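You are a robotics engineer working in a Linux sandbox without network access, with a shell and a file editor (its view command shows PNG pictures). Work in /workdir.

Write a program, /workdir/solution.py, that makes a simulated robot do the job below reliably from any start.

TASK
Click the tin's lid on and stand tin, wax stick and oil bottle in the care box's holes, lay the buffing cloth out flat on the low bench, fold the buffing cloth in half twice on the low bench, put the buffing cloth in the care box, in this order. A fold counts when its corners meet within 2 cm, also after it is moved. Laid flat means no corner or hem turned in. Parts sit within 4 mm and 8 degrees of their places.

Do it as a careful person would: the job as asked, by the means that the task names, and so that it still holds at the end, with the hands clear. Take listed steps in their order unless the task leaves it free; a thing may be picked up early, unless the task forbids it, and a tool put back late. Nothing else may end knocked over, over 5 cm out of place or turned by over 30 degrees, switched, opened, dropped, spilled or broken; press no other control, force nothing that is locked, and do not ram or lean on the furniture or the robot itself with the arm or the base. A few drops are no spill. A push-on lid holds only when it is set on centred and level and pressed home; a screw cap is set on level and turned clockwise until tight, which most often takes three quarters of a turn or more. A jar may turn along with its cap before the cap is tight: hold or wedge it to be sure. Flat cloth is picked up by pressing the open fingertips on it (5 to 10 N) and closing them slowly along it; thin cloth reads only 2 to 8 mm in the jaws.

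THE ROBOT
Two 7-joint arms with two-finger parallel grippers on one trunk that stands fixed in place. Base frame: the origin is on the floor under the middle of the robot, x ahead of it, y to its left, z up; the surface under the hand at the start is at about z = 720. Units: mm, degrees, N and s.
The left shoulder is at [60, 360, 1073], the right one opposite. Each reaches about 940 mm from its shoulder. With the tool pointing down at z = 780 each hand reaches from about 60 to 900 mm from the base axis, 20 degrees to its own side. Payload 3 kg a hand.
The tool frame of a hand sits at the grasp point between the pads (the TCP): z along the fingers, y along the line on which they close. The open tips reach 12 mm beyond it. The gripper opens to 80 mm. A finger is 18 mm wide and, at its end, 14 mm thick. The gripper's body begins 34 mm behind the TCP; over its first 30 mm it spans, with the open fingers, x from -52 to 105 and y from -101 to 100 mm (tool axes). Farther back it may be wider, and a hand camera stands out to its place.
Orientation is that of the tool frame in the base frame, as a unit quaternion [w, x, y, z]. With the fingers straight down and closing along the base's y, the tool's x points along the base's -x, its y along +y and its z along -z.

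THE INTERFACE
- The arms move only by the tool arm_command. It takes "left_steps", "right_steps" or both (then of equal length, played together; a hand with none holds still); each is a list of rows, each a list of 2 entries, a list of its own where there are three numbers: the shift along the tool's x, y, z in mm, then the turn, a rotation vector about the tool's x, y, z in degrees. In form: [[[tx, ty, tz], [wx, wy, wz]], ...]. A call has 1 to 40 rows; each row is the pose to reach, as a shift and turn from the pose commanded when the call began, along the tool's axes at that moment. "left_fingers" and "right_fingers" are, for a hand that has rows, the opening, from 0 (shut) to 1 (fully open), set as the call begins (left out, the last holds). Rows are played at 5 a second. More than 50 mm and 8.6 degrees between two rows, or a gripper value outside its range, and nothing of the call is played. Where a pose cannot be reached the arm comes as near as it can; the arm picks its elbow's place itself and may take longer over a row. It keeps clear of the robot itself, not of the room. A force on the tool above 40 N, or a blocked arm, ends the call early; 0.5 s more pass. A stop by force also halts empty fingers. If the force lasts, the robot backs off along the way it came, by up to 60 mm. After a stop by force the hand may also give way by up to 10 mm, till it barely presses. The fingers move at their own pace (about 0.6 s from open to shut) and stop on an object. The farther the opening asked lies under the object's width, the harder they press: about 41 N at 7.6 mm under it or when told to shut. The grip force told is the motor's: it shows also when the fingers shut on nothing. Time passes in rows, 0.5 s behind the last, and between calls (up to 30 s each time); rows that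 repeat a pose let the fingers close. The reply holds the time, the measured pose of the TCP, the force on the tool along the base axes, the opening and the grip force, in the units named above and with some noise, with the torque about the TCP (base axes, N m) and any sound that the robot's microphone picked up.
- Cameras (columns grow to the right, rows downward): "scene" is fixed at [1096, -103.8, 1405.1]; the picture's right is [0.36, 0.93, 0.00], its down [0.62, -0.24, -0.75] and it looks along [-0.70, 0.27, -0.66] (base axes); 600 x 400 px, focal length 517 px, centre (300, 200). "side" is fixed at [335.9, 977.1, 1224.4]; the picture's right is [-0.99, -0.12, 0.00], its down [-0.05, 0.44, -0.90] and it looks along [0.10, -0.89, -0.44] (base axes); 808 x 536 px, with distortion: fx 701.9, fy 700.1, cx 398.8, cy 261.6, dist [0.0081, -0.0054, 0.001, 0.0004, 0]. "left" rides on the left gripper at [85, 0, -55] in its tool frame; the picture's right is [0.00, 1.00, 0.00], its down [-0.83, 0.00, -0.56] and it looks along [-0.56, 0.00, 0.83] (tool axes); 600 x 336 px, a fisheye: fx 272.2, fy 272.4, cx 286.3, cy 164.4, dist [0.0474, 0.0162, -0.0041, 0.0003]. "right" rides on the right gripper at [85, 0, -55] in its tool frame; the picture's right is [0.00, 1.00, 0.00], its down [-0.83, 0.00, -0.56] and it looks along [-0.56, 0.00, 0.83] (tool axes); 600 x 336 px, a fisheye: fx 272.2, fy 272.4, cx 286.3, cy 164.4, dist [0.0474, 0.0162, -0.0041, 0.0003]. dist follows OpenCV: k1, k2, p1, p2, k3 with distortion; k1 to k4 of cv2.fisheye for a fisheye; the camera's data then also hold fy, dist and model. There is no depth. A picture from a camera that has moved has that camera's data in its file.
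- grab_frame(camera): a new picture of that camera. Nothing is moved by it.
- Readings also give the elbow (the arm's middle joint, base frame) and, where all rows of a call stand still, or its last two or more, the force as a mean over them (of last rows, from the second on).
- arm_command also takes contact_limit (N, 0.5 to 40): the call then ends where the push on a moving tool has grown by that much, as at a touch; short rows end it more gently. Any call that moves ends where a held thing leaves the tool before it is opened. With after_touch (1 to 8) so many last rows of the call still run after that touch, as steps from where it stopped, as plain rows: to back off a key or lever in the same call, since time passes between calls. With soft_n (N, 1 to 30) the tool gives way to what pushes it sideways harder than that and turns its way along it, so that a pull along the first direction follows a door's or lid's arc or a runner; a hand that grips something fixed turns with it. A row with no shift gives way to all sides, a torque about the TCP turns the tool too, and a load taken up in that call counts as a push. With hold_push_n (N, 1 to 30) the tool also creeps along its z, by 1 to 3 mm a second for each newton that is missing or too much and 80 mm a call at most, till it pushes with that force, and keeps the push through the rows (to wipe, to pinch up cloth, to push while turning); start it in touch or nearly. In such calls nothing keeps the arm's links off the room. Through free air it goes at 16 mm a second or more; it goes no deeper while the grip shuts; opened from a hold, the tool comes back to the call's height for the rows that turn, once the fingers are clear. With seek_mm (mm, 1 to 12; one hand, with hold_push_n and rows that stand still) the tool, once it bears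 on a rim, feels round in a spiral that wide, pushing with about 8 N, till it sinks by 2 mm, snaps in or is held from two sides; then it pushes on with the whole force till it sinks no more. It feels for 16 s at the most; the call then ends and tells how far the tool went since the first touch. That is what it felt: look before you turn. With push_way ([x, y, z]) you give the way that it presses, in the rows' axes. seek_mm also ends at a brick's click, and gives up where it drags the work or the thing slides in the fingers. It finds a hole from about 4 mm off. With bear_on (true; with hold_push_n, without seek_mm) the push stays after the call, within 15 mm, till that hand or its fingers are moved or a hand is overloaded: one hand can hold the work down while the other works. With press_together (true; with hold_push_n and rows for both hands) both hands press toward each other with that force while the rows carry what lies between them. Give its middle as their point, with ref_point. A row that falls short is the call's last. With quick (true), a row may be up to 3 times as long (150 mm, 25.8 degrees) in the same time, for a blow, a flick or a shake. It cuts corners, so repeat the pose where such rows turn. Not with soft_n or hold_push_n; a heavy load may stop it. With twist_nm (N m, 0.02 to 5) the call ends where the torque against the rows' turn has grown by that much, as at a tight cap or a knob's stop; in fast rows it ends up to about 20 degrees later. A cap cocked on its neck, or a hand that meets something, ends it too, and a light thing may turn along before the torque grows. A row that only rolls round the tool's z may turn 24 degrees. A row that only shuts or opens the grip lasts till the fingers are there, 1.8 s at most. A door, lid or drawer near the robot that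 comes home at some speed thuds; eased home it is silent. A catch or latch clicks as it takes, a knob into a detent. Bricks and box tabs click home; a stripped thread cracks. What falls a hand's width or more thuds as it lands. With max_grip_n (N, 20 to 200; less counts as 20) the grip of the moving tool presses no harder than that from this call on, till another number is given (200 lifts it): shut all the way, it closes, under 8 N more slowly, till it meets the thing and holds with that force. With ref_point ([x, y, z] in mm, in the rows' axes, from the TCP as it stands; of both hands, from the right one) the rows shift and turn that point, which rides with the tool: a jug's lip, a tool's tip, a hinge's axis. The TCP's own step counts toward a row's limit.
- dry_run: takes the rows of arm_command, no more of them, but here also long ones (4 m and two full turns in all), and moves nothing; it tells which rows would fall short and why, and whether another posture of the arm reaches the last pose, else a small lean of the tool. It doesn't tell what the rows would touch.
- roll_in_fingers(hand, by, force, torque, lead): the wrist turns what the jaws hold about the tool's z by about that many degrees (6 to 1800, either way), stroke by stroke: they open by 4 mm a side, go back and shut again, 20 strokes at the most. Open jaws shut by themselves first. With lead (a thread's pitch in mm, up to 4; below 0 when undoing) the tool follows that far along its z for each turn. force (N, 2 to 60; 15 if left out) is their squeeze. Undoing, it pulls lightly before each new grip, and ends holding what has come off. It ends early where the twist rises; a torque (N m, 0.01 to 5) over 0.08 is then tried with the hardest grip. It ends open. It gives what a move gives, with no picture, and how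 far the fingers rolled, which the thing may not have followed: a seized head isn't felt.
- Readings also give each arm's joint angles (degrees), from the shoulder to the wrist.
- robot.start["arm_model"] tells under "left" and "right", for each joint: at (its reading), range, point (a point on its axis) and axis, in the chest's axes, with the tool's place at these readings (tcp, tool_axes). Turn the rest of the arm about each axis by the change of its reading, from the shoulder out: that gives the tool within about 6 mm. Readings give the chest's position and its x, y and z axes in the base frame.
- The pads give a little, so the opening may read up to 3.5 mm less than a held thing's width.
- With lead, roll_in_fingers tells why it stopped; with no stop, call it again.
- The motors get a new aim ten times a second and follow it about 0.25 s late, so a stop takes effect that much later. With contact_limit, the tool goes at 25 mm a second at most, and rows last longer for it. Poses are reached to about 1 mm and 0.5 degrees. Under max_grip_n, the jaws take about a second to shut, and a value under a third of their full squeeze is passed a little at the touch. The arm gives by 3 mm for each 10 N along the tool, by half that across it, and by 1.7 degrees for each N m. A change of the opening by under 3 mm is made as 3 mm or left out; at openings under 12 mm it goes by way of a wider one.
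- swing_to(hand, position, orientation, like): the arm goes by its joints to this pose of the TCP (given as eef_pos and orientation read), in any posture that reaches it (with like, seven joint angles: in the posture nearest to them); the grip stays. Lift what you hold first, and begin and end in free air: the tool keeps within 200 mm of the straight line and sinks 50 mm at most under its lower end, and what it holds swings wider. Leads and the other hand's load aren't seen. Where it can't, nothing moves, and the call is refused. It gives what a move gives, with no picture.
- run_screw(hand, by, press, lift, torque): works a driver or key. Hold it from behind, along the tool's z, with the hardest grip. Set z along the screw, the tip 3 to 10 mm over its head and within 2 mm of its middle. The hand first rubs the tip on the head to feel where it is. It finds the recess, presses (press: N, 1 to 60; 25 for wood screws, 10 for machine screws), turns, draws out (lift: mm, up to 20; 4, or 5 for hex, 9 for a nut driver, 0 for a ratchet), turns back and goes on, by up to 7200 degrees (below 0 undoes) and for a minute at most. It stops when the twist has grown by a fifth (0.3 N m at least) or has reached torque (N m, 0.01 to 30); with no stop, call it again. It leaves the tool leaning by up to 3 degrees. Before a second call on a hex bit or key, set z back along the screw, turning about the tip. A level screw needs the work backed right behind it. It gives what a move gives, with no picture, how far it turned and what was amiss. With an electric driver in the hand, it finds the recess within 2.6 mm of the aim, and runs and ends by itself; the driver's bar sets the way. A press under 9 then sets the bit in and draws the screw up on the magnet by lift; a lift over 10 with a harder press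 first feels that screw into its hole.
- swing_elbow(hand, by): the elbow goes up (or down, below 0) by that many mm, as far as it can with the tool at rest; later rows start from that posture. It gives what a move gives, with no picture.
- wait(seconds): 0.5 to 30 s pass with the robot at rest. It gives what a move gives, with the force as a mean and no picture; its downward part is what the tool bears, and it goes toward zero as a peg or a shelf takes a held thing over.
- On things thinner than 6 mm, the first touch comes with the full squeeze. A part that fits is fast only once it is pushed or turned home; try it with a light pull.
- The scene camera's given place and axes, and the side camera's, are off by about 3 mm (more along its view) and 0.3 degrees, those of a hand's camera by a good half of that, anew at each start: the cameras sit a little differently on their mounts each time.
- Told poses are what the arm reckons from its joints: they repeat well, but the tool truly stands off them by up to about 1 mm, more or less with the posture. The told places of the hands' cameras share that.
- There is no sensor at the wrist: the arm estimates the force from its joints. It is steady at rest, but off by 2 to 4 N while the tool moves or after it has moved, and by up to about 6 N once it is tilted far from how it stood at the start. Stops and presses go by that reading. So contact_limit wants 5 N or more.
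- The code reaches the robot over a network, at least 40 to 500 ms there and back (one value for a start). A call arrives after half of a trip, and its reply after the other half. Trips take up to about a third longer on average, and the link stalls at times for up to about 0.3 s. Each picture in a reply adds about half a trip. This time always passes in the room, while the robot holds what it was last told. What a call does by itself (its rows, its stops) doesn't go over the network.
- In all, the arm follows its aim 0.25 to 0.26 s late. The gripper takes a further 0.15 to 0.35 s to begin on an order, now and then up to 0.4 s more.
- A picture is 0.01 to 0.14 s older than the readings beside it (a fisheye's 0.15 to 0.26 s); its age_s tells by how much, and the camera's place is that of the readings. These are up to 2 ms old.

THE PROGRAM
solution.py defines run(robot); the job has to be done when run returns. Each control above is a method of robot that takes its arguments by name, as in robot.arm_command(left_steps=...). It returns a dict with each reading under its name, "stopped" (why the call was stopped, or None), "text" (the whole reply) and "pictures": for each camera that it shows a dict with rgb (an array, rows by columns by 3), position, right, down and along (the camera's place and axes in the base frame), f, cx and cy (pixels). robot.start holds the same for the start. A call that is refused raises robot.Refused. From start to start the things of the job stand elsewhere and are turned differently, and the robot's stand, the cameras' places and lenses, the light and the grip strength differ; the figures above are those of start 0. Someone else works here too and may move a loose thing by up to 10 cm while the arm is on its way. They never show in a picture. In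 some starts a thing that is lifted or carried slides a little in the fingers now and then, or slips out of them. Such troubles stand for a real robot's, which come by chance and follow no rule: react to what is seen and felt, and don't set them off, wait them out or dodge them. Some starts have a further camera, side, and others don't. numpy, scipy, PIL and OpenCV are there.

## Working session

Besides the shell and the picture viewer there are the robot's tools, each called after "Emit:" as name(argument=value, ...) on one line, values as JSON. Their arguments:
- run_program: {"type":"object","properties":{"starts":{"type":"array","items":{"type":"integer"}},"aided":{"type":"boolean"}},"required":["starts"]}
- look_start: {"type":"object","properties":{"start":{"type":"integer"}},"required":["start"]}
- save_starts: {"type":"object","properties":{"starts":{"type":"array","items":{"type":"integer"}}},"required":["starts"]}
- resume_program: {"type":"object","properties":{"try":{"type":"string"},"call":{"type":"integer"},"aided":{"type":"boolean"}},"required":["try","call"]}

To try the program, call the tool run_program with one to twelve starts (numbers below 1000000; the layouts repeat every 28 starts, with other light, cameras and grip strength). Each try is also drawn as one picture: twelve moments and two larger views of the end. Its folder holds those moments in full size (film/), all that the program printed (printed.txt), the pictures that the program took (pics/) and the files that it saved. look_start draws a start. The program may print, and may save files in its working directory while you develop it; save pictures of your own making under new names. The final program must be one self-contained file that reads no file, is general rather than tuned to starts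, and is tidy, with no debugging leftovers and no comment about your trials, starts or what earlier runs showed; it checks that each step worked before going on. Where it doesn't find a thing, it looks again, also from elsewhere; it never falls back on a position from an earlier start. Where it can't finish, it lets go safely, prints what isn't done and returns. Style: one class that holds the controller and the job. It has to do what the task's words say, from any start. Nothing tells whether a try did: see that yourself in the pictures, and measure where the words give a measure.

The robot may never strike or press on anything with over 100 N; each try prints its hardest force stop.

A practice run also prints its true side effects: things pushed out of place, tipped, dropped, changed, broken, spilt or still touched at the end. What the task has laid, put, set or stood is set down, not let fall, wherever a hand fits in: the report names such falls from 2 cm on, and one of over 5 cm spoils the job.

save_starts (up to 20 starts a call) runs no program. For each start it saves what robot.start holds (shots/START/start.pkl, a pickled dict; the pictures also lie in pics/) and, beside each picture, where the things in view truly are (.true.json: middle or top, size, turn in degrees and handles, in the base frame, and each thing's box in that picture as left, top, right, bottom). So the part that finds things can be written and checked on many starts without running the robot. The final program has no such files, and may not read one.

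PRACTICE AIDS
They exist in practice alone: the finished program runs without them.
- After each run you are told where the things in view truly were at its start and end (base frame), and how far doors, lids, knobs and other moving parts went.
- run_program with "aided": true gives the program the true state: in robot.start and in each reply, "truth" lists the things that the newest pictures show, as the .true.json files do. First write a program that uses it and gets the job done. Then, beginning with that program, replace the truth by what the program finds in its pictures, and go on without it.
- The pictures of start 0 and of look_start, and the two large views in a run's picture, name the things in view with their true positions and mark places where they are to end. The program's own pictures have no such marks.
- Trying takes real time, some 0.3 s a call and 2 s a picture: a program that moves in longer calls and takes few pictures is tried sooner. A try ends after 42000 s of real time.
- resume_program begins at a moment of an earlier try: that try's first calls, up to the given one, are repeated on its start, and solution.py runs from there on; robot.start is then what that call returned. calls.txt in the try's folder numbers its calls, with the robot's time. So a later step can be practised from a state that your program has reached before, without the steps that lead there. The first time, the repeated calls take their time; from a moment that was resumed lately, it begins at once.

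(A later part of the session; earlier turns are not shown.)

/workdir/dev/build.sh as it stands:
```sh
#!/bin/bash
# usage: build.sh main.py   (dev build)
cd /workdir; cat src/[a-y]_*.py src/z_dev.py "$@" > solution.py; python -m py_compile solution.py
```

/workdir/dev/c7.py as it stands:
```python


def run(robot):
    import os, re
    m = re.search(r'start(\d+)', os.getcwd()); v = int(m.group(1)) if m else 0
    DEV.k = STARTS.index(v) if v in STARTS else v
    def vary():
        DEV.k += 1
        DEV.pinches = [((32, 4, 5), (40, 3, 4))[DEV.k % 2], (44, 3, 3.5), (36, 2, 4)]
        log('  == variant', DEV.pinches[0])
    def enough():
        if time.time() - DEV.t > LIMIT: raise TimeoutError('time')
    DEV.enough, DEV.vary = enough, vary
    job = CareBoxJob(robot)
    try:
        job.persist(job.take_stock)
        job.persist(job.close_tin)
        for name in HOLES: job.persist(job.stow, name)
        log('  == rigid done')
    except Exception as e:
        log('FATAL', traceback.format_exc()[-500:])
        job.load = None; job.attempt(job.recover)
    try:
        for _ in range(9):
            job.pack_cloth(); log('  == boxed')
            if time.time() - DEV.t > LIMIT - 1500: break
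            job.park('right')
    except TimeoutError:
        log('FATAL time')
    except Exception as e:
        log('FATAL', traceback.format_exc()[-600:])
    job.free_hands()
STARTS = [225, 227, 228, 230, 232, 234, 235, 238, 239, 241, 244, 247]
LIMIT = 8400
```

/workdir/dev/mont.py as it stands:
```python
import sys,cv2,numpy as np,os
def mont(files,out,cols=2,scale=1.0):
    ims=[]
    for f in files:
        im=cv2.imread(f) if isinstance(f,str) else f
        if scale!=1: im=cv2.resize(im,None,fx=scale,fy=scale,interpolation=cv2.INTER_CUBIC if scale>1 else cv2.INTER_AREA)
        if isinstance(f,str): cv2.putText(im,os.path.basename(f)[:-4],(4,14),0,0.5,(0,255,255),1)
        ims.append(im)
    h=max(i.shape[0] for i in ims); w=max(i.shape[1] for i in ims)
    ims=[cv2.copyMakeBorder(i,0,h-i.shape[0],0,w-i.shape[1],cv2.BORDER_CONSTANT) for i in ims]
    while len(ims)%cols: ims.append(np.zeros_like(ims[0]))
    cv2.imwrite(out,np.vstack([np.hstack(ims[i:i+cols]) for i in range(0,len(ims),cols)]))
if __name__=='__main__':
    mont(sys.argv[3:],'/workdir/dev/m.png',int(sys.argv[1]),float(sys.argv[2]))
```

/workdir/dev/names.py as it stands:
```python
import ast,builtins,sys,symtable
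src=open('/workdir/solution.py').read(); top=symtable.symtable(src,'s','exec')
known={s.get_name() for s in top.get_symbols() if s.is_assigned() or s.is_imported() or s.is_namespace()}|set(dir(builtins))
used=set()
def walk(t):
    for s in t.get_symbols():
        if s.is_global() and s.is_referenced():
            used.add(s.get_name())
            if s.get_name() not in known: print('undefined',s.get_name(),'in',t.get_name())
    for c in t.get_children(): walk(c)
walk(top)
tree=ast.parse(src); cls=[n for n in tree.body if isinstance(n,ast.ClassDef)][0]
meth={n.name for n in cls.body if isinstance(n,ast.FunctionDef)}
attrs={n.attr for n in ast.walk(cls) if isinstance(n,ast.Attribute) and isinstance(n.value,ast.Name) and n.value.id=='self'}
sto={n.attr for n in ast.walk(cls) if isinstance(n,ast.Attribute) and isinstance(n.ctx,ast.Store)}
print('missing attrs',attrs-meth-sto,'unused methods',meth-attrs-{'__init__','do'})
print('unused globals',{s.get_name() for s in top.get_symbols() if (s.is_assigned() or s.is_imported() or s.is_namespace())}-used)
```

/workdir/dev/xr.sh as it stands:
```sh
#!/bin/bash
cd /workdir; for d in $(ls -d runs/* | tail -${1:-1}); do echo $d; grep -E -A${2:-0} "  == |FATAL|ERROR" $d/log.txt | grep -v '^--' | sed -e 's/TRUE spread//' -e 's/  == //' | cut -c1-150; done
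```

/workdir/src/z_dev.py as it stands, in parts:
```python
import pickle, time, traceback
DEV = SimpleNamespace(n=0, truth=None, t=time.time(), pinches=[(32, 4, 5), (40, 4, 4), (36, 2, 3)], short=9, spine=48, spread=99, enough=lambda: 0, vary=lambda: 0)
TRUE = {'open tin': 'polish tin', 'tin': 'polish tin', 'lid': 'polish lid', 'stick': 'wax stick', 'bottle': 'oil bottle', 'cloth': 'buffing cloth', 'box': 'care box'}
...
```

```bash
cd /workdir && dev/xr.sh && python dev/show.py raw 4 0.75 $(ls $(ls -d runs/* | tail -1)/p*.pkl | tail -11)
```

```text
runs/071_start213
folded 175 [177. 175. 170. 176.] stray 5  13 / 14 [[0, 0, 5], [-9, -7, 7], [-9, -10, 1], [-3, 0, 3]] top 739
spine 48 [9.7]  12 / 13 [[0, 0, 6], [-10, -7, 7], [-6, -10, 1], [-2, 0, 4]] top 762
folded 175.0 [173. 165. 174. 171.] stray 6  14 / 14 [[0, 0, 6], [-12, -8, 7], [-7, -10, 1], [-2, 0, 4]] top 742
spread 0.7
spine 48 [16.2, 5.8]  17 / 17 [[0, 0, 6], [-16, -5, 7], [-6, -9, 1], [-1, 0, 5]] top 755
hanging [14.0, 5.8]  16 / 26 [[0, 0, 164], [-2, 0, 182], [-16, -2, 160], [-9, 12, 164]] top 1032
down  16 / 16 [[0, 0, 29], [-14, 2, 31], [-3, 9, 24], [-5, 15, 28]] top 777
folded 175.0 [164. 166. 178. 172.] stray 11  17 / 17 [[0, 0, 30], [-17, 3, 30], [-5, 9, 24], [-6, 13, 28]] top 770
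spread 1.8
```

View /workdir/dev/m.png

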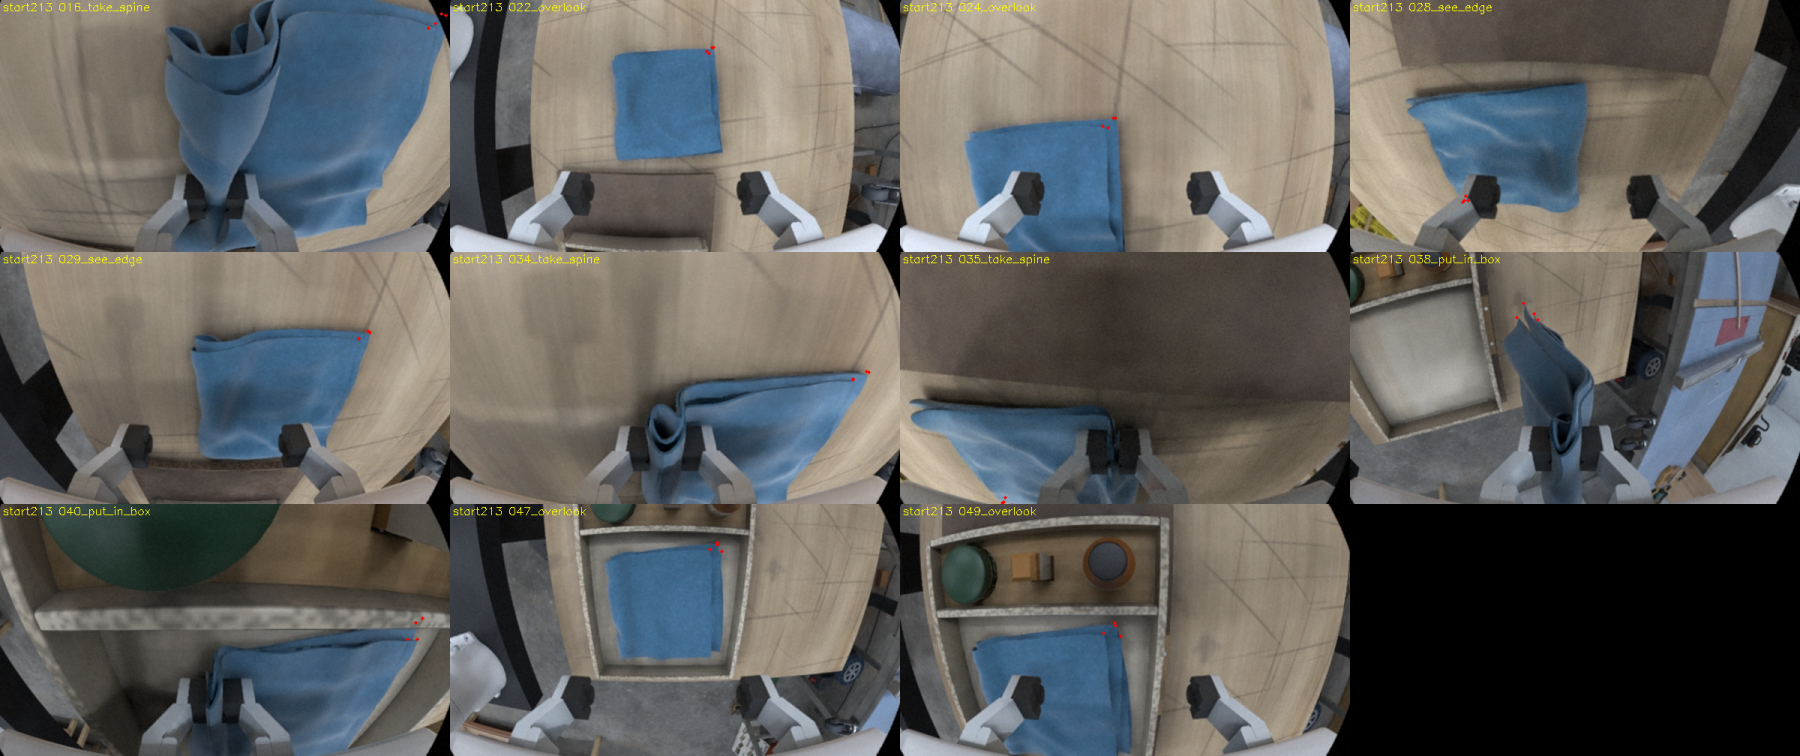

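```bash
cd /workdir && sed -n '76,123p;203,345p' src/h_cloth.py | grep -v '#D'
```

```text
    def hem_pose(self, hand, hem, along, inset, z):
        """A hand's pose so far along a hem and inside it. The hem is given by the way into the cloth across it,
        the way along it, and one end or both: from that end, or from the middle."""
        inward, onward, ends = hem
        point = np.mean(ends, 0) + along * onward + inset * inward
        point[1] = max(point[1], self.free_edge() - 8)
        return self.reaching(hand, at(point, z), azimuth(-inward))

    def look_at_hems(self, hems):
        """Hovers over the hems, and corrects their ends."""
        self.move({hand: raised(self.hem_pose(hand, hem, 25 * (len(hem[2]) == 1), INSET + 6, BENCH), 108)
                   for hand, hem in hems.items()}, rest=2, fingers=dict.fromkeys(hems, 60))
        self.raise_elbows()
        for hand, (inward, onward, ends) in hems.items():
            picture = self.picture(hand)
            for k, end in enumerate(ends):
                seen = corner(cloth_outline([picture], end, 75, 1), azimuth((2 * k - 1) * onward - inward))
                off = np.linalg.norm(seen.point - end)
                if off > 45:
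                    raise RuntimeError('the cloth is no longer in its place')
                if seen.clean or off > 20:
                    ends[k] = seen.point

    def take_hems(self, hems, along=PLEAT / 2 + 8):
        """Pinches hems, closing along them."""
        for deeper in (0, 4, 8):
            self.look_at_hems(hems)
            self.pinch({hand: self.hem_pose(hand, hem, along, INSET + deeper, BENCH + 14)
                        for hand, hem in hems.items()}, PLEAT)
            hems = {hand: hem for hand, hem in hems.items() if not self.holds_cloth(hand)}
            if not hems:
                return
            self.let_go(hems, PLEAT)
        raise RuntimeError('the cloth cannot be pinched')

    @staticmethod
    def side_hems(corners):
        across = unit(corners[1] - corners[0] + (corners[2] - corners[3] if len(corners) > 2 else 0))
        onward = np.cross(across, UP)
        return {'right': (across, onward, list(corners[::3])), 'left': (-across, onward, list(corners[1:3]))}

    def take_sides(self, corners, *how):
        """Both hands pinch the cloth's sides: next to the near corners, or in the middle if all four are given.
        Tells how far apart they hold it, and toward which azimuth."""
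        self.take_hems(self.side_hems(corners), *how)
        tips = {hand: position + 6 * axes[:, 2] for hand, (position, axes) in self.aim.items()}
        return np.linalg.norm(tips['left'] - tips['right']), azimuth(tips['left'] - tips['right'])

    def hang_up(self, outline, handle):
        """The left hand takes the cloth by its edge, as near to a point as it can, and holds it up."""
        poses = []
        if outline[:, 1].min() < self.bench[1] + 200:
            self.park('right')
        for end in sorted(outline[::12], key=lambda point: np.linalg.norm((point - handle)[:2])):
            near = outline[np.linalg.norm(outline - end, axis=1) < 25]
            inward = np.cross(at(np.linalg.svd(near[:, :2] - near[:, :2].mean(0))[2][0], 0), UP)
            if cv2.pointPolygonTest(outline[:, :2].astype(np.float32), (end + 10 * inward)[:2].tolist(), False) < 0:
                inward = -inward
            point = at(end + 18 * inward, terrain(self.box, end + 18 * inward) + 15)
            x, y, _ = point - self.bench
            if x > -160 and y < 690 and 330 < np.linalg.norm(point[:2] - SHOULDER['left']) < 770:
                poses.append((point, tool(120 + wrap(azimuth(inward) - 120, 180))))
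        pose = next(filter(None, (self.choose('left', None, poses[k:k + 4], 50, poses[k][0][2] - 15)
                                  for k in range(0, len(poses), 4))), None)
        if pose is None:
            raise RuntimeError('the left hand cannot get at the cloth')
        self.move({'left': (at(pose[0], 900), pose[1])})
        self.pinch({'left': pose}, PLEAT)
        if not self.holds_cloth('left'):
            raise RuntimeError('the cloth was missed')
        top = at((480, 350), 1400)
        self.move({'left': raised(self.aim['left'], 150)},
                  {'left': (top, tool(90)), 'right': self.facing(at(top, 1080), 370)}, rest=2, fingers={'right': 80})
        self.raise_elbows(['left'])

    @staticmethod
    def facing(point, distance):
        """The pose from which the right camera looks level at a point, toward the left."""
        axes = tool(275, 56, 95)
        return point - axes @ (distance * CAMERA_ALONG + CAMERA_AT), axes

    def catch_lowest_corner(self):
        """The right hand takes the lowest tip of the hanging cloth, which is a corner; tells how low it hung."""
        top, picture = self.aim['left'][0], self.picture('right')
        sight = lowest_sight(picture)
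        tip = picture['position'] + sight * np.linalg.norm((top - picture['position'])[:2]) / np.linalg.norm(sight[:2])
        lift = np.clip(985 - tip[2], -120, 60)
        tip = tip + lift * UP
        self.move({'left': raised(self.aim['left'], lift), 'right': self.facing(tip, 250)}, rest=2)
        for _ in range(3):
            pictures = [self.look('right', self.facing(tip + (x, 0, 0), 250)) for x in (0, -90, 90)]
            origins, sights = np.array([p['position'] for p in pictures]), np.array([lowest_sight(p) for p in pictures])
            tip, miss = meeting(origins, sights)
            tip[2] = (origins + sights * np.einsum('ij,ij->i', tip - origins, sights)[:, None])[:, 2].min()
            if np.linalg.norm((tip - top)[:2]) > 160 or tip[2] < 900:
                break
            grip, axes = tip + 13 * UP + 3 * heading(90), tool(270, 90, 90)
            self.move({'right': (grip - 110 * heading(90), axes)}, {'right': (grip, axes)}, step=30)
            self.stay(['right'], 3, 0)
            if self.holds_cloth('right'):
                return np.linalg.norm(self.aim['left'][0] - grip)
            self.move({'right': (grip - 130 * heading(90), axes)}, fingers={'right': 80})
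        raise RuntimeError('the lowest corner of the cloth was not caught')

    def near_end(self, hang):
        """Where the right hand ends when it lays cloth toward the robot: as far out as its reach allows."""
        x = np.clip(self.farthest(912) - hang - 45, self.bench[0] - 135, 480)
        return np.array([x, self.free_edge() + INSET, BENCH + 17])

    def take_next_corner(self, length):
        """Lays the cloth down between both hands, so that a second corner points outward, and takes that."""
        span = length - 15
        along = 90 - np.degrees(np.arccos(min(375 / span, 1)))
        self.lay(self.near_end(330) + 25 * UP, 180, taut(300, 370), span, along)
        self.let_go(['left'], 80)
        held = at(self.aim['right'][0], BENCH + 2)
        middle = held + 200 * heading(along) + 200 * heading(along - 90)
        outline = cloth_outline([self.look('left', self.viewpoint(middle, 420, 90, 20))], middle, 300, 2)
        apex = corner(outline, along - 110)
        if not (190 if apex.clean else 220) < np.linalg.norm(held - apex.point) < 390:
            raise RuntimeError('no neighbouring corner came out')
        hem = unit(held - apex.point)
        self.take_hems({'left': (hem, np.cross(hem, UP), [apex.point])})

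    def lay_outward(self):
        """Stretches the held hem and lets the cloth down away from the robot, so that its free corners lie near.
        The far part is left folded back widely, because a wide flap falls open again and a narrow one does not."""
        y = self.free_edge() + INSET + 6
        span = np.clip(np.linalg.norm(self.aim['left'][0] - self.aim['right'][0]) - 15, 240, 285)
        self.move(self.lifted(SHOULDER, 50), self.line(at((460, y), 850), span), step=35)
        self.raise_elbows(['left'])
        self.move(self.line(at((460, y), BENCH + 362), span), step=35, rest=1)
        self.move({'left': (self.aim['left'][0] + (0, 340 - span, 0), self.aim['left'][1])}, step=5, contact_limit=5)
        span = self.aim['left'][0][1] - self.aim['right'][0][1] - 10
        self.lay(np.array([np.clip(self.farthest(835), self.bench[0] + 110, 695), y, BENCH + 37]), 0, SWEEP, span)
        self.let_go(list(SHOULDER), 60)

    def lay_inward(self):
        """Lets the cloth down toward the robot, so that it lies flat but for the held hem."""
        hang, span = CLOTH - PLEAT - 8, CLOTH - 2 * INSET + 2
        self.lay(self.near_end(hang), 180, taut(hang, hang + 45), span, first=[self.lifted(SHOULDER, 90)])
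        self.let_go(list(SHOULDER), PLEAT, press=True)

    def smooth(self, corners):
        """Presses on the near corners and draws them out, which pulls the ridges out of the cloth."""
        hems = self.side_hems(corners[:2])
        self.look_at_hems(hems)
        poses = {hand: self.hem_pose(hand, hem, 14, 13, BENCH + 14) for hand, hem in hems.items()}
        point = poses['left'][0]
        if np.linalg.norm(point[:2] - SHOULDER['left']) < 490:
            poses['left'] = point + UP, tool(90, 10, azimuth(SHOULDER['left'] - point[:2]))
        self.stay(SHOULDER, 2, 0)
        self.press_on(poses, 0)
        room = min(self.aim[hand][0][0] for hand in SHOULDER) - self.bench[0] + 180
        pull = np.clip(CLOTH + 8 - sides(corners)[1::2].min(), 0, max(room, 10))
        out = (CLOTH - np.linalg.norm(hems['left'][2][0] - hems['right'][2][0])) / 2 + 4
        self.move({hand: (self.aim[hand][0] - pull * onward - out * inward, self.aim[hand][1])
                   for hand, (inward, onward, _) in hems.items()}, step=6, rest=1, hold_push_n=6)
        self.move(self.lifted(SHOULDER, 15), step=15)
        self.let_go(list(SHOULDER), 30)

    def uncurl(self, tip):
        """Takes a corner that curls up by its faces, bends it back and lets it fall flat. Tells whether it was caught,
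        which it is not if it curls under."""
        crease = at(tip.point - (max(tip.short, 10) + 3) * tip.out, BENCH)

        def pose(inside, high, pitch=0):
            return self.leading(crease - inside * tip.out + high * UP, tip.out, pitch, wrist_middle('left', crease))
        self.move(pose(0, 50), pose(0, 4), step=20, rest=1, fingers={'left': np.clip(2 * tip.short + 24, 44, 80)})
        self.stay(['left'], 3, 0)
        caught = self.holds_cloth('left')
        if caught:
            self.move(pose(20, 50), pose(110, 60, 30), pose(110, 60, 30), pose(35, 60), pose(14, 40), step=18, rest=1)
        self.let_go(['left'], 70 if caught else 30)
        return caught

    def tidy_corner(self, point, toward):
        """Looks at a corner from close above, and uncurls it if it ends short. Gives it, if its hems are straight."""
        for again in (True, True, False):
            picture = self.overlook(point - 10 * heading(toward), 260, 45 if point[0] > 600 else 135 if point[0] < 400 and point[1] > 200 else 90)
            tip = hems_meeting(cloth_outline([picture], point, 150, 1), toward)
            if not (again and tip and SHARP < tip.short < 30 and self.uncurl(tip)):
                return tip
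```

```bash
cd /workdir && cat src/e_sheet.py | grep -v '#D'
```

```text
def largest_patch(mask):
    """The pixels (column, row) round the largest patch of a mask."""
    mask = cv2.morphologyEx(mask.astype(np.uint8), cv2.MORPH_OPEN, np.ones((3, 3), np.uint8))
    contours = cv2.findContours(mask, cv2.RETR_EXTERNAL, cv2.CHAIN_APPROX_NONE)[0]
    contour = max(contours, key=cv2.contourArea, default=None)
    if contour is None or cv2.contourArea(contour) < 300:
        raise RuntimeError('the cloth is not to be seen')
    return contour[:, 0]


def cloth_outline(pictures, middle, reach, step, z=BENCH + 2):
    """The outline of the cloth on a level plane, within some reach of a point. Later pictures count for more."""
    plane = grid(middle[:2] - reach, middle[:2] + reach, z, step)
    votes = sum(3 ** k * sample(evidence(picture, 'cloth'), project(picture, plane)) for k, picture in enumerate(pictures))
    columns, rows = largest_patch(votes > 0).T
    return plane[rows, columns]


def area(outline):
    return cv2.contourArea(outline[:, :2].astype(np.float32))


def corner(outline, toward):
    """The point of an outline that sticks out most toward an azimuth, and whether it is a clean right angle."""
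    around = np.roll(outline, -np.argmax(outline @ heading(toward)), 0)
    tip, hems, offsets = around[0], [], []
    for side in (around, around[::-1]):
        distance = np.linalg.norm(side - tip, axis=1)
        points = side[np.argmax(distance > 10):np.argmax(distance > 55)]
        if len(points) < 5:
            return SimpleNamespace(point=tip, clean=False)
        hem = unit(points[-3:].mean(0) - points[:3].mean(0))
        hems.append(hem)
        offsets.append(abs(np.cross(points - tip, hem)[:, 2]).max())
    return SimpleNamespace(point=tip, clean=abs(hems[0] @ hems[1]) < 0.3 and max(offsets) < 7)


def hems_meeting(outline, toward):
    """Where the hems of a corner would meet, the way out along its diagonal, and how far the cloth ends short of that."""
    around = np.roll(outline, -np.argmax(outline @ heading(toward)), 0)
    middles, hems = [], []
    for side in (around, around[::-1]):
        distance = np.linalg.norm(side - around[0], axis=1)
        points = side[np.argmax(distance > 45):np.argmax(distance > 110)]
        if len(points) < 10:
            return None
        middles.append(points.mean(0))
        hems.append(unit(points[:len(points) // 2].mean(0) - points[len(points) // 2:].mean(0)))
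    if abs(hems[0] @ hems[1]) > 0.3:
        return None
    point, out = meeting(np.array(middles), np.array(hems))[0], unit(hems[0] + hems[1])
    return SimpleNamespace(point=point, out=out, short=((point - outline) @ out).min())


def corner_spread(outline, toward):
    """How far apart the corners of the plies lie; they make steps where the outline sticks out toward an azimuth."""
    tip = outline[np.argmax(outline @ heading(toward))]
    near = outline[np.linalg.norm(outline - tip, axis=1) < 45]
    first, last = (near[np.argmax(near @ heading(toward + side))] for side in (-31, 31))
    return np.linalg.norm(first - last)


def quad(outline):
    """The four corners of a sheet (near right, near left, far left, far right), and how far its hems stray."""
    yaw = wrap(cv2.minAreaRect(outline[:, :2].astype(np.float32))[2], 90)
    corners = np.array([outline[np.argmax(outline @ heading(yaw + side))] for side in (225, 135, 45, 315)])
    polygon = corners[:, :2].astype(np.float32)
    return corners, max(abs(cv2.pointPolygonTest(polygon, (float(x), float(y)), True)) for x, y, _ in outline[::3])


def sides(corners):
    """Lengths of the near, left, far and right sides."""
    return np.linalg.norm(np.roll(corners, -1, 0) - corners, axis=1)


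def taut(hang, travel):
    """The way down that keeps a hanging cloth taut, level at first and steep at last: height over the end, distance to it."""
    return [(t * (hang + 15), t * t * travel) for t in np.linspace(1, 0, 7)]


def lowest_sight(picture):
    """The line of sight to the lowest tip of the hanging cloth."""
    pixels = largest_patch(evidence(picture, 'cloth') > 0)
    matrix = np.array([[picture['f'], 0, picture['cx']], [0, picture['fy'], picture['cy']], [0, 0, 1]])
    flat = cv2.fisheye.undistortPoints(pixels[None].astype(float), matrix, np.array(picture['dist'], float))[0]
    sights = flat @ np.array([picture['right'], picture['down']]) + picture['along']
    return unit(sights[np.argmin(sights[:, 2] / np.hypot(sights[:, 0], sights[:, 1]))])


def meeting(origins, sights):
    """The point nearest to some lines, and how far it is off them."""
    across = np.eye(3) - np.einsum('ij,ik->ijk', sights, sights)
    point = np.linalg.solve(across.sum(0), np.einsum('ijk,ik->j', across, origins))
    return point, np.linalg.norm(np.einsum('ijk,ik->ij', across, point - origins), axis=1).max()
```

```bash
cd /workdir && sed -i 's/short=9, spine=48/short=7, spine=48/' src/z_dev.py && dev/build.sh dev/c7.py && python dev/names.py && python -c "import solution"
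```

```text
missing attrs set() unused methods set()
unused globals {'run'}
```

Emit:
run_program(starts=[225,227,228,230,232,234,235,238,239,241,244,247], aided=true)

```text
start 225: the program ran to its end; ended at 1568 s after 903 calls; force stops 10, the hardest at 40 N; side effects: none; picture: runs/072_start225/film.png
truly, at the start (base frame, mm): polish tin middle [389.0, 168.0, 754.0], turned 79.0 degrees; wax stick middle [545.0, 138.0, 768.0], turned -82.0 degrees; oil bottle middle [600.0, 138.0, 783.0], turned -90.0 degrees; polish lid middle [488.0, 138.0, 743.0], turned -90.0 degrees; buffing cloth middle [569.0, 329.0, 743.0], its own corners [[566.0, 457.0, 725.0], [599.0, 332.0, 721.0], [603.0, 202.0, 721.0], [469.0, 377.0, 721.0]], 22% lying open; low bench top [633.0, 340.0, 720.0], turned -90.0 degrees; care box top [500.0, -119.0, 743.0], turned -90.0 degrees; care box middle [500.0, -80.0, 757.0], turned -90.0 degrees; care kit board middle [500.0, -30.0, 735.0], turned -90.0 degrees
truly, at the end (base frame, mm): polish tin middle [437.0, 35.0, 760.0], turned -37.0 degrees; wax stick middle [512.0, 37.0, 774.0], turned -89.0 degrees; oil bottle middle [572.0, 36.0, 789.0], turned -90.0 degrees; polish lid middle [437.0, 35.0, 775.0], turned -112.0 degrees; buffing cloth middle [404.0, 386.0, 740.0], its own corners [[474.0, 470.0, 721.0], [387.0, 390.0, 721.0], [502.0, 345.0, 723.0], [508.0, 369.0, 721.0]], 19% lying open; low bench top [633.0, 340.0, 720.0], turned -90.0 degrees; care box top [500.0, -119.0, 743.0], turned -90.0 degrees
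truly, parts that move: first castor wheel turns from 0 (shut) to 360 (open) degrees: -0 at the start, -0 to -0 on the way, -0 at the end; first castor fork turns from 0 (shut) to 360 (open) degrees: 0 at the start, 0 to 0 on the way, 0 at the end

start 227: the program ran to its end; ended at 1768 s after 1085 calls; force stops 6, the hardest at 40 N; side effects: none; picture: runs/072_start227/film.png
truly, at the start (base frame, mm): polish tin middle [410.0, 188.0, 754.0], turned -90.0 degrees; wax stick middle [322.0, 234.0, 730.0], turned 25.0 degrees; oil bottle middle [600.0, 188.0, 783.0], turned -90.0 degrees; polish lid middle [488.0, 188.0, 743.0], turned -90.0 degrees; buffing cloth middle [558.0, 426.0, 739.0], its own corners [[560.0, 554.0, 735.0], [554.0, 419.0, 721.0], [558.0, 301.0, 721.0], [495.0, 477.0, 721.0]], 27% lying open; low bench top [632.0, 390.0, 720.0], turned -90.0 degrees; care box top [500.0, -69.0, 743.0], turned -90.0 degrees; care box middle [500.0, -30.0, 757.0], turned -90.0 degrees; care kit board middle [500.0, 20.0, 735.0], turned -90.0 degrees
truly, at the end (base frame, mm): polish tin middle [435.0, 85.0, 760.0], turned -108.0 degrees; wax stick middle [509.0, 86.0, 774.0], turned 90.0 degrees; oil bottle middle [710.0, 172.0, 738.0], turned 144.0 degrees; polish lid middle [435.0, 85.0, 775.0], turned -108.0 degrees; buffing cloth middle [550.0, 423.0, 725.0], its own corners [[420.0, 577.0, 721.0], [451.0, 245.0, 738.0], [605.0, 278.0, 729.0], [589.0, 601.0, 725.0]], 61% lying open; low bench top [632.0, 390.0, 720.0], turned -90.0 degrees; care box top [500.0, -69.0, 743.0], turned -90.0 degrees
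truly, parts that move: first castor wheel turns from 0 (shut) to 360 (open) degrees: -0 at the start, -0 to -0 on the way, -0 at the end; first castor fork turns from 0 (shut) to 360 (open) degrees: 0 at the start, 0 to 0 on the way, 0 at the end

start 228: the program ran to its end; ended at 1772 s after 1040 calls; force stops 26, the hardest at 45 N; side effects: none; picture: runs/072_start228/film.png
truly, at the start (base frame, mm): polish tin middle [343.0, 223.0, 746.0], turned 2.0 degrees; wax stick middle [495.0, 138.0, 768.0], turned -82.0 degrees; oil bottle middle [550.0, 138.0, 783.0], turned -90.0 degrees; polish lid middle [438.0, 138.0, 743.0], turned -90.0 degrees; buffing cloth middle [469.0, 338.0, 743.0], its own corners [[430.0, 453.0, 723.0], [473.0, 330.0, 721.0], [519.0, 229.0, 721.0], [374.0, 350.0, 722.0]], 25% lying open; low bench top [582.0, 340.0, 720.0], turned -90.0 degrees; care box top [450.0, -119.0, 743.0], turned -90.0 degrees; care box middle [450.0, -80.0, 757.0], turned -90.0 degrees; care kit board middle [450.0, -30.0, 735.0], turned -90.0 degrees; folded orange t-shirt middle [470.0, 811.0, 749.0], turned -89.0 degrees; folded orange t-shirt middle [476.0, 803.0, 729.0], turned -91.0 degrees
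truly, at the end (base frame, mm): polish tin middle [392.0, 44.0, 760.0], turned 23.0 degrees; wax stick middle [467.0, 44.0, 774.0], turned -92.0 degrees; oil bottle middle [528.0, 41.0, 789.0], turned -92.0 degrees; polish lid middle [392.0, 44.0, 775.0], turned -110.0 degrees; buffing cloth middle [560.0, 385.0, 724.0], its own corners [[394.0, 557.0, 721.0], [632.0, 558.0, 725.0], [613.0, 225.0, 724.0], [426.0, 231.0, 725.0]], 79% lying open; low bench top [582.0, 340.0, 720.0], turned -90.0 degrees; care box top [452.0, -111.0, 743.0], turned -92.0 degrees
truly, parts that move: first castor wheel turns from 0 (shut) to 360 (open) degrees: -0 at the start, -0 to -0 on the way, -0 at the end; first castor fork turns from 0 (shut) to 360 (open) degrees: 0 at the start, 0 to 0 on the way, 0 at the end

start 230: the program ran to its end; ended at 1483 s after 768 calls; force stops 0; side effects: none; picture: runs/072_start230/film.png
truly, at the start (base frame, mm): polish tin middle [396.0, 135.0, 754.0], turned 100.0 degrees; wax stick middle [545.0, 88.0, 768.0], turned -82.0 degrees; oil bottle middle [600.0, 88.0, 783.0], turned -90.0 degrees; polish lid middle [488.0, 88.0, 743.0], turned -90.0 degrees; buffing cloth middle [485.0, 311.0, 738.0], its own corners [[448.0, 430.0, 721.0], [479.0, 295.0, 721.0], [560.0, 192.0, 721.0], [391.0, 324.0, 721.0]], 25% lying open; low bench top [633.0, 290.0, 720.0], turned -90.0 degrees; care box top [500.0, -169.0, 743.0], turned -90.0 degrees; care box middle [500.0, -130.0, 757.0], turned -90.0 degrees; care kit board middle [500.0, -80.0, 735.0], turned -90.0 degrees
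truly, at the end (base frame, mm): polish tin middle [433.0, -15.0, 760.0], turned -26.0 degrees; wax stick middle [510.0, -15.0, 774.0], turned -90.0 degrees; oil bottle middle [571.0, -14.0, 789.0], turned -90.0 degrees; polish lid middle [433.0, -15.0, 775.0], turned -109.0 degrees; buffing cloth middle [653.0, 405.0, 727.0], its own corners [[710.0, 176.0, 723.0], [719.0, 484.0, 724.0], [459.0, 529.0, 722.0], [736.0, 513.0, 730.0]], 36% lying open; low bench top [633.0, 290.0, 720.0], turned -90.0 degrees; care box top [500.0, -169.0, 743.0], turned -90.0 degrees; care box middle [500.0, -130.0, 757.0], turned -90.0 degrees
truly, parts that move: first castor wheel turns from 0 (shut) to 360 (open) degrees: -0 at the start, -0 to -0 on the way, -0 at the end; first castor fork turns from 0 (shut) to 360 (open) degrees: 0 at the start, 0 to 0 on the way, 0 at the end

start 232: the program ran to its end; ended at 1362 s after 612 calls; force stops 5, the hardest at 40 N; side effects: none; picture: runs/072_start232/film.png
truly, at the start (base frame, mm): polish tin middle [360.0, 188.0, 754.0], turned -90.0 degrees; wax stick middle [495.0, 188.0, 768.0], turned -82.0 degrees; oil bottle middle [550.0, 188.0, 783.0], turned -90.0 degrees; polish lid middle [438.0, 188.0, 743.0], turned -90.0 degrees; buffing cloth middle [530.0, 415.0, 745.0], its own corners [[518.0, 526.0, 721.0], [538.0, 404.0, 721.0], [570.0, 290.0, 722.0], [440.0, 441.0, 721.0]], 17% lying open; low bench top [583.0, 390.0, 720.0], turned -90.0 degrees; care box top [450.0, -69.0, 743.0], turned -90.0 degrees; care box middle [450.0, -30.0, 757.0], turned -90.0 degrees; care kit board middle [450.0, 20.0, 735.0], turned -90.0 degrees
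truly, at the end (base frame, mm): polish tin middle [385.0, 85.0, 760.0], turned -108.0 degrees; wax stick middle [461.0, 86.0, 774.0], turned -91.0 degrees; oil bottle middle [521.0, 85.0, 789.0], turned -90.0 degrees; polish lid middle [385.0, 85.0, 775.0], turned -108.0 degrees; buffing cloth middle [450.0, 442.0, 722.0], its own corners [[329.0, 615.0, 721.0], [271.0, 271.0, 722.0], [616.0, 265.0, 732.0], [622.0, 614.0, 728.0]], 93% lying open; low bench top [583.0, 390.0, 720.0], turned -90.0 degrees; care box top [450.0, -69.0, 743.0], turned -90.0 degrees
truly, parts that move: first castor wheel turns from 0 (shut) to 360 (open) degrees: -0 at the start, -0 to -0 on the way, -0 at the end; first castor fork turns from 0 (shut) to 360 (open) degrees: 0 at the start, 0 to 0 on the way, 0 at the end

start 234: the program ran to its end; ended at 1737 s after 1032 calls; force stops 34, the hardest at 40 N; side effects: none; picture: runs/072_start234/film.png
truly, at the start (base frame, mm): polish tin middle [349.0, 40.0, 754.0], turned -90.0 degrees; wax stick middle [495.0, 38.0, 768.0], turned -82.0 degrees; oil bottle middle [550.0, 38.0, 783.0], turned -90.0 degrees; polish lid middle [438.0, 38.0, 743.0], turned -90.0 degrees; buffing cloth middle [452.0, 263.0, 739.0], its own corners [[443.0, 410.0, 727.0], [459.0, 253.0, 721.0], [439.0, 156.0, 721.0], [382.0, 284.0, 721.0]], 25% lying open; low bench top [583.0, 240.0, 720.0], turned -90.0 degrees; care box top [450.0, -219.0, 743.0], turned -90.0 degrees; care box middle [450.0, -180.0, 757.0], turned -90.0 degrees; care kit board middle [450.0, -130.0, 735.0], turned -90.0 degrees
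truly, at the end (base frame, mm): polish tin middle [385.0, -66.0, 760.0], turned -108.0 degrees; wax stick middle [461.0, -65.0, 774.0], turned -90.0 degrees; oil bottle middle [521.0, -65.0, 789.0], turned -90.0 degrees; polish lid middle [385.0, -66.0, 775.0], turned -109.0 degrees; buffing cloth middle [584.0, 289.0, 722.0], its own corners [[409.0, 116.0, 728.0], [752.0, 128.0, 734.0], [757.0, 464.0, 721.0], [410.0, 458.0, 729.0]], 96% lying open; low bench top [583.0, 240.0, 720.0], turned -90.0 degrees; care box top [450.0, -219.0, 743.0], turned -90.0 degrees; care box middle [450.0, -180.0, 757.0], turned -90.0 degrees; care kit board middle [450.0, -130.0, 735.0], turned -90.0 degrees
truly, parts that move: first castor fork turns from 0 (shut) to 360 (open) degrees: 0 at the start, 0 to 0 on the way, 0 at the end; first castor wheel turns from 0 (shut) to 360 (open) degrees: -0 at the start, -0 to -0 on the way, -0 at the end

start 235: the program ran to its end; ended at 1538 s after 746 calls; force stops 7, the hardest at 40 N; side effects: none; picture: runs/072_start235/film.png
truly, at the start (base frame, mm): polish tin middle [350.0, 126.0, 754.0], turned 21.0 degrees; wax stick middle [495.0, 88.0, 768.0], turned -82.0 degrees; oil bottle middle [550.0, 88.0, 783.0], turned -90.0 degrees; polish lid middle [438.0, 88.0, 743.0], turned -90.0 degrees; buffing cloth middle [489.0, 269.0, 746.0], its own corners [[442.0, 369.0, 729.0], [496.0, 264.0, 721.0], [560.0, 146.0, 721.0], [393.0, 271.0, 727.0]], 19% lying open; low bench top [582.0, 290.0, 720.0], turned -90.0 degrees; care box top [450.0, -169.0, 743.0], turned -90.0 degrees; care box middle [450.0, -130.0, 757.0], turned -90.0 degrees; care kit board middle [450.0, -80.0, 735.0], turned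 -90.0 degrees
truly, at the end (base frame, mm): polish tin middle [384.0, -12.0, 760.0], turned -93.0 degrees; wax stick middle [460.0, -11.0, 774.0], turned -90.0 degrees; oil bottle middle [521.0, -13.0, 789.0], turned -90.0 degrees; polish lid middle [384.0, -12.0, 775.0], turned -110.0 degrees; buffing cloth middle [463.0, 314.0, 735.0], its own corners [[566.0, 247.0, 721.0], [568.0, 457.0, 723.0], [582.0, 336.0, 726.0], [436.0, 161.0, 731.0]], 34% lying open; low bench top [582.0, 290.0, 720.0], turned -90.0 degrees; care box top [450.0, -167.0, 743.0], turned -89.0 degrees; care box middle [450.0, -128.0, 757.0], turned -89.0 degrees
truly, parts that move: first castor wheel turns from 0 (shut) to 360 (open) degrees: -0 at the start, -0 to -0 on the way, -0 at the end; first castor fork turns from 0 (shut) to 360 (open) degrees: 0 at the start, 0 to 0 on the way, 0 at the end

start 238: the program ran to its end; ended at 1578 s after 867 calls; force stops 2, the hardest at 40 N; side effects: none; picture: runs/072_start238/film.png
truly, at the start (base frame, mm): polish tin middle [328.0, 142.0, 754.0], turned 44.0 degrees; wax stick middle [495.0, 138.0, 768.0], turned -82.0 degrees; oil bottle middle [550.0, 138.0, 783.0], turned -90.0 degrees; polish lid middle [438.0, 138.0, 743.0], turned -90.0 degrees; buffing cloth middle [498.0, 317.0, 742.0], its own corners [[461.0, 446.0, 732.0], [503.0, 300.0, 721.0], [576.0, 209.0, 721.0], [507.0, 393.0, 773.0]], 20% lying open; low bench top [583.0, 340.0, 720.0], turned -90.0 degrees; care box top [450.0, -119.0, 743.0], turned -90.0 degrees; care box middle [450.0, -80.0, 757.0], turned -90.0 degrees; care kit board middle [450.0, -30.0, 735.0], turned -90.0 degrees
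truly, at the end (base frame, mm): polish tin middle [386.0, 36.0, 760.0], turned -66.0 degrees; wax stick middle [461.0, 35.0, 774.0], turned -90.0 degrees; oil bottle middle [521.0, 36.0, 789.0], turned -90.0 degrees; polish lid middle [386.0, 36.0, 775.0], turned -107.0 degrees; buffing cloth middle [478.0, 271.0, 733.0], its own corners [[532.0, 239.0, 743.0], [277.0, 232.0, 732.0], [542.0, 364.0, 727.0], [563.0, 220.0, 721.0]], 32% lying open; low bench top [583.0, 340.0, 720.0], turned -90.0 degrees; care box top [450.0, -119.0, 743.0], turned -90.0 degrees
truly, parts that move: first castor wheel turns from 0 (shut) to 360 (open) degrees: -0 at the start, -0 to -0 on the way, -0 at the end; first castor fork turns from 0 (shut) to 360 (open) degrees: 0 at the start, 0 to 0 on the way, 0 at the end

start 239: the program ran to its end; ended at 2962 s after 1250 calls; force stops 0; side effects: none; picture: runs/072_start239/film.png
truly, at the start (base frame, mm): polish tin middle [334.0, 58.0, 754.0], turned 16.0 degrees; wax stick middle [495.0, 38.0, 768.0], turned -82.0 degrees; oil bottle middle [550.0, 38.0, 783.0], turned -90.0 degrees; polish lid middle [438.0, 38.0, 743.0], turned -90.0 degrees; buffing cloth middle [475.0, 279.0, 740.0], its own corners [[441.0, 404.0, 725.0], [483.0, 274.0, 721.0], [508.0, 127.0, 721.0], [420.0, 351.0, 726.0]], 26% lying open; low bench top [582.0, 240.0, 720.0], turned -90.0 degrees; care box top [450.0, -219.0, 743.0], turned -90.0 degrees; care box middle [450.0, -180.0, 757.0], turned -90.0 degrees; care kit board middle [450.0, -130.0, 735.0], turned -90.0 degrees
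truly, at the end (base frame, mm): polish tin middle [385.0, -66.0, 760.0], turned -95.0 degrees; wax stick middle [461.0, -64.0, 774.0], turned -89.0 degrees; oil bottle middle [521.0, -64.0, 789.0], turned -90.0 degrees; polish lid middle [385.0, -66.0, 775.0], turned -105.0 degrees; buffing cloth middle [438.0, -227.0, 747.0], its own corners [[532.0, -153.0, 747.0], [517.0, -150.0, 750.0], [529.0, -153.0, 744.0], [531.0, -146.0, 746.0]], 26% lying open; low bench top [582.0, 240.0, 720.0], turned -90.0 degrees; care box top [450.0, -219.0, 743.0], turned -90.0 degrees; care box middle [450.0, -180.0, 757.0], turned -90.0 degrees; care kit board middle [450.0, -130.0, 735.0], turned -90.0 degrees
truly, parts that move: first castor wheel turns from 0 (shut) to 360 (open) degrees: -0 at the start, -0 to -0 on the way, -0 at the end; first castor fork turns from 0 (shut) to 360 (open) degrees: 0 at the start, 0 to 0 on the way, 0 at the end

start 241: the program ran to its end; ended at 1520 s after 841 calls; force stops 14, the hardest at 40 N; side effects: none; picture: runs/072_start241/film.png
truly, at the start (base frame, mm): polish tin middle [407.0, 68.0, 754.0], turned -90.0 degrees; wax stick middle [545.0, 38.0, 768.0], turned -82.0 degrees; oil bottle middle [600.0, 38.0, 783.0], turned -90.0 degrees; polish lid middle [488.0, 38.0, 743.0], turned -90.0 degrees; buffing cloth middle [485.0, 270.0, 738.0], its own corners [[451.0, 365.0, 721.0], [489.0, 249.0, 721.0], [615.0, 134.0, 721.0], [400.0, 308.0, 721.0]], 27% lying open; low bench top [633.0, 240.0, 720.0], turned -90.0 degrees; care box top [500.0, -219.0, 743.0], turned -90.0 degrees; care box middle [500.0, -180.0, 757.0], turned -90.0 degrees; folded orange t-shirt middle [520.0, 711.0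, 749.0], turned -89.0 degrees; care kit board middle [500.0, -130.0, 735.0], turned -90.0 degrees; folded orange t-shirt middle [526.0, 703.0, 729.0], turned -91.0 degrees
truly, at the end (base frame, mm): polish tin middle [435.0, -63.0, 760.0], turned 162.0 degrees; wax stick middle [510.0, -63.0, 774.0], turned -90.0 degrees; oil bottle middle [572.0, -63.0, 789.0], turned -90.0 degrees; polish lid middle [435.0, -63.0, 775.0], turned 162.0 degrees; buffing cloth middle [587.0, 283.0, 722.0], its own corners [[463.0, 459.0, 721.0], [411.0, 109.0, 721.0], [765.0, 107.0, 721.0], [756.0, 457.0, 724.0]], 94% lying open; low bench top [633.0, 240.0, 720.0], turned -90.0 degrees; care box top [500.0, -219.0, 743.0], turned -90.0 degrees; care box middle [500.0, -180.0, 757.0], turned -90.0 degrees; care kit board middle [500.0, -130.0, 735.0], turned -90.0 degrees
truly, parts that move: first castor fork turns from 0 (shut) to 360 (open) degrees: 0 at the start, 0 to 0 on the way, 0 at the end; first castor wheel turns from 0 (shut) to 360 (open) degrees: -0 at the start, -0 to -0 on the way, -0 at the end

start 244: the program ran to its end; ended at 1525 s after 842 calls; force stops 7, the hardest at 40 N; side effects: none; picture: runs/072_start244/film.png
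truly, at the start (base frame, mm): polish tin middle [410.0, 188.0, 754.0], turned -90.0 degrees; wax stick middle [320.0, 192.0, 730.0], turned -139.0 degrees; oil bottle middle [600.0, 188.0, 783.0], turned -90.0 degrees; polish lid middle [488.0, 188.0, 743.0], turned -90.0 degrees; buffing cloth middle [559.0, 348.0, 743.0], its own corners [[529.0, 470.0, 727.0], [572.0, 335.0, 721.0], [631.0, 250.0, 766.0], [504.0, 351.0, 721.0]], 19% lying open; low bench top [633.0, 390.0, 720.0], turned -90.0 degrees; care box top [500.0, -69.0, 743.0], turned -90.0 degrees; care box middle [500.0, -30.0, 757.0], turned -90.0 degrees; care kit board middle [500.0, 20.0, 735.0], turned -90.0 degrees
truly, at the end (base frame, mm): polish tin middle [436.0, 86.0, 760.0], turned -108.0 degrees; wax stick middle [509.0, 86.0, 774.0], turned 0.0 degrees; oil bottle middle [572.0, 87.0, 789.0], turned -90.0 degrees; polish lid middle [436.0, 86.0, 775.0], turned -109.0 degrees; buffing cloth middle [488.0, 445.0, 723.0], its own corners [[344.0, 272.0, 744.0], [660.0, 290.0, 726.0], [648.0, 637.0, 723.0], [337.0, 573.0, 732.0]], 86% lying open; low bench top [633.0, 390.0, 720.0], turned -90.0 degrees; care box top [500.0, -69.0, 743.0], turned -90.0 degrees
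truly, parts that move: first castor wheel turns from 0 (shut) to 360 (open) degrees: -0 at the start, -0 to -0 on the way, -0 at the end; first castor fork turns from 0 (shut) to 360 (open) degrees: 0 at the start, 0 to 0 on the way, 0 at the end

start 247: the program ran to its end; ended at 2337 s after 1475 calls; force stops 77, the hardest at 48 N; side effects: none; picture: runs/072_start247/film.png
truly, at the start (base frame, mm): polish tin middle [283.0, 206.0, 746.0], turned 63.0 degrees; wax stick middle [495.0, 138.0, 768.0], turned -82.0 degrees; oil bottle middle [550.0, 138.0, 783.0], turned -90.0 degrees; polish lid middle [438.0, 138.0, 743.0], turned -90.0 degrees; buffing cloth middle [525.0, 361.0, 740.0], its own corners [[498.0, 438.0, 721.0], [536.0, 347.0, 721.0], [567.0, 214.0, 721.0], [465.0, 430.0, 721.0]], 24% lying open; low bench top [582.0, 340.0, 720.0], turned -90.0 degrees; care box top [450.0, -119.0, 743.0], turned -90.0 degrees; care box middle [450.0, -80.0, 757.0], turned -90.0 degrees; care kit board middle [450.0, -30.0, 735.0], turned -90.0 degrees
truly, at the end (base frame, mm): polish tin middle [386.0, 36.0, 760.0], turned -64.0 degrees; wax stick middle [461.0, 37.0, 774.0], turned -90.0 degrees; oil bottle middle [521.0, 36.0, 789.0], turned -90.0 degrees; polish lid middle [386.0, 36.0, 775.0], turned -108.0 degrees; buffing cloth middle [581.0, 379.0, 726.0], its own corners [[406.0, 531.0, 721.0], [465.0, 194.0, 721.0], [641.0, 225.0, 723.0], [641.0, 568.0, 722.0]], 71% lying open; low bench top [582.0, 340.0, 720.0], turned -90.0 degrees; care box top [450.0, -119.0, 743.0], turned -90.0 degrees
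truly, parts that move: first castor wheel turns from 0 (shut) to 360 (open) degrees: -0 at the start, -0 to -0 on the way, -0 at the end; first castor fork turns from 0 (shut) to 360 (open) degrees: 0 at the start, 0 to 0 on the way, 0 at the end
```

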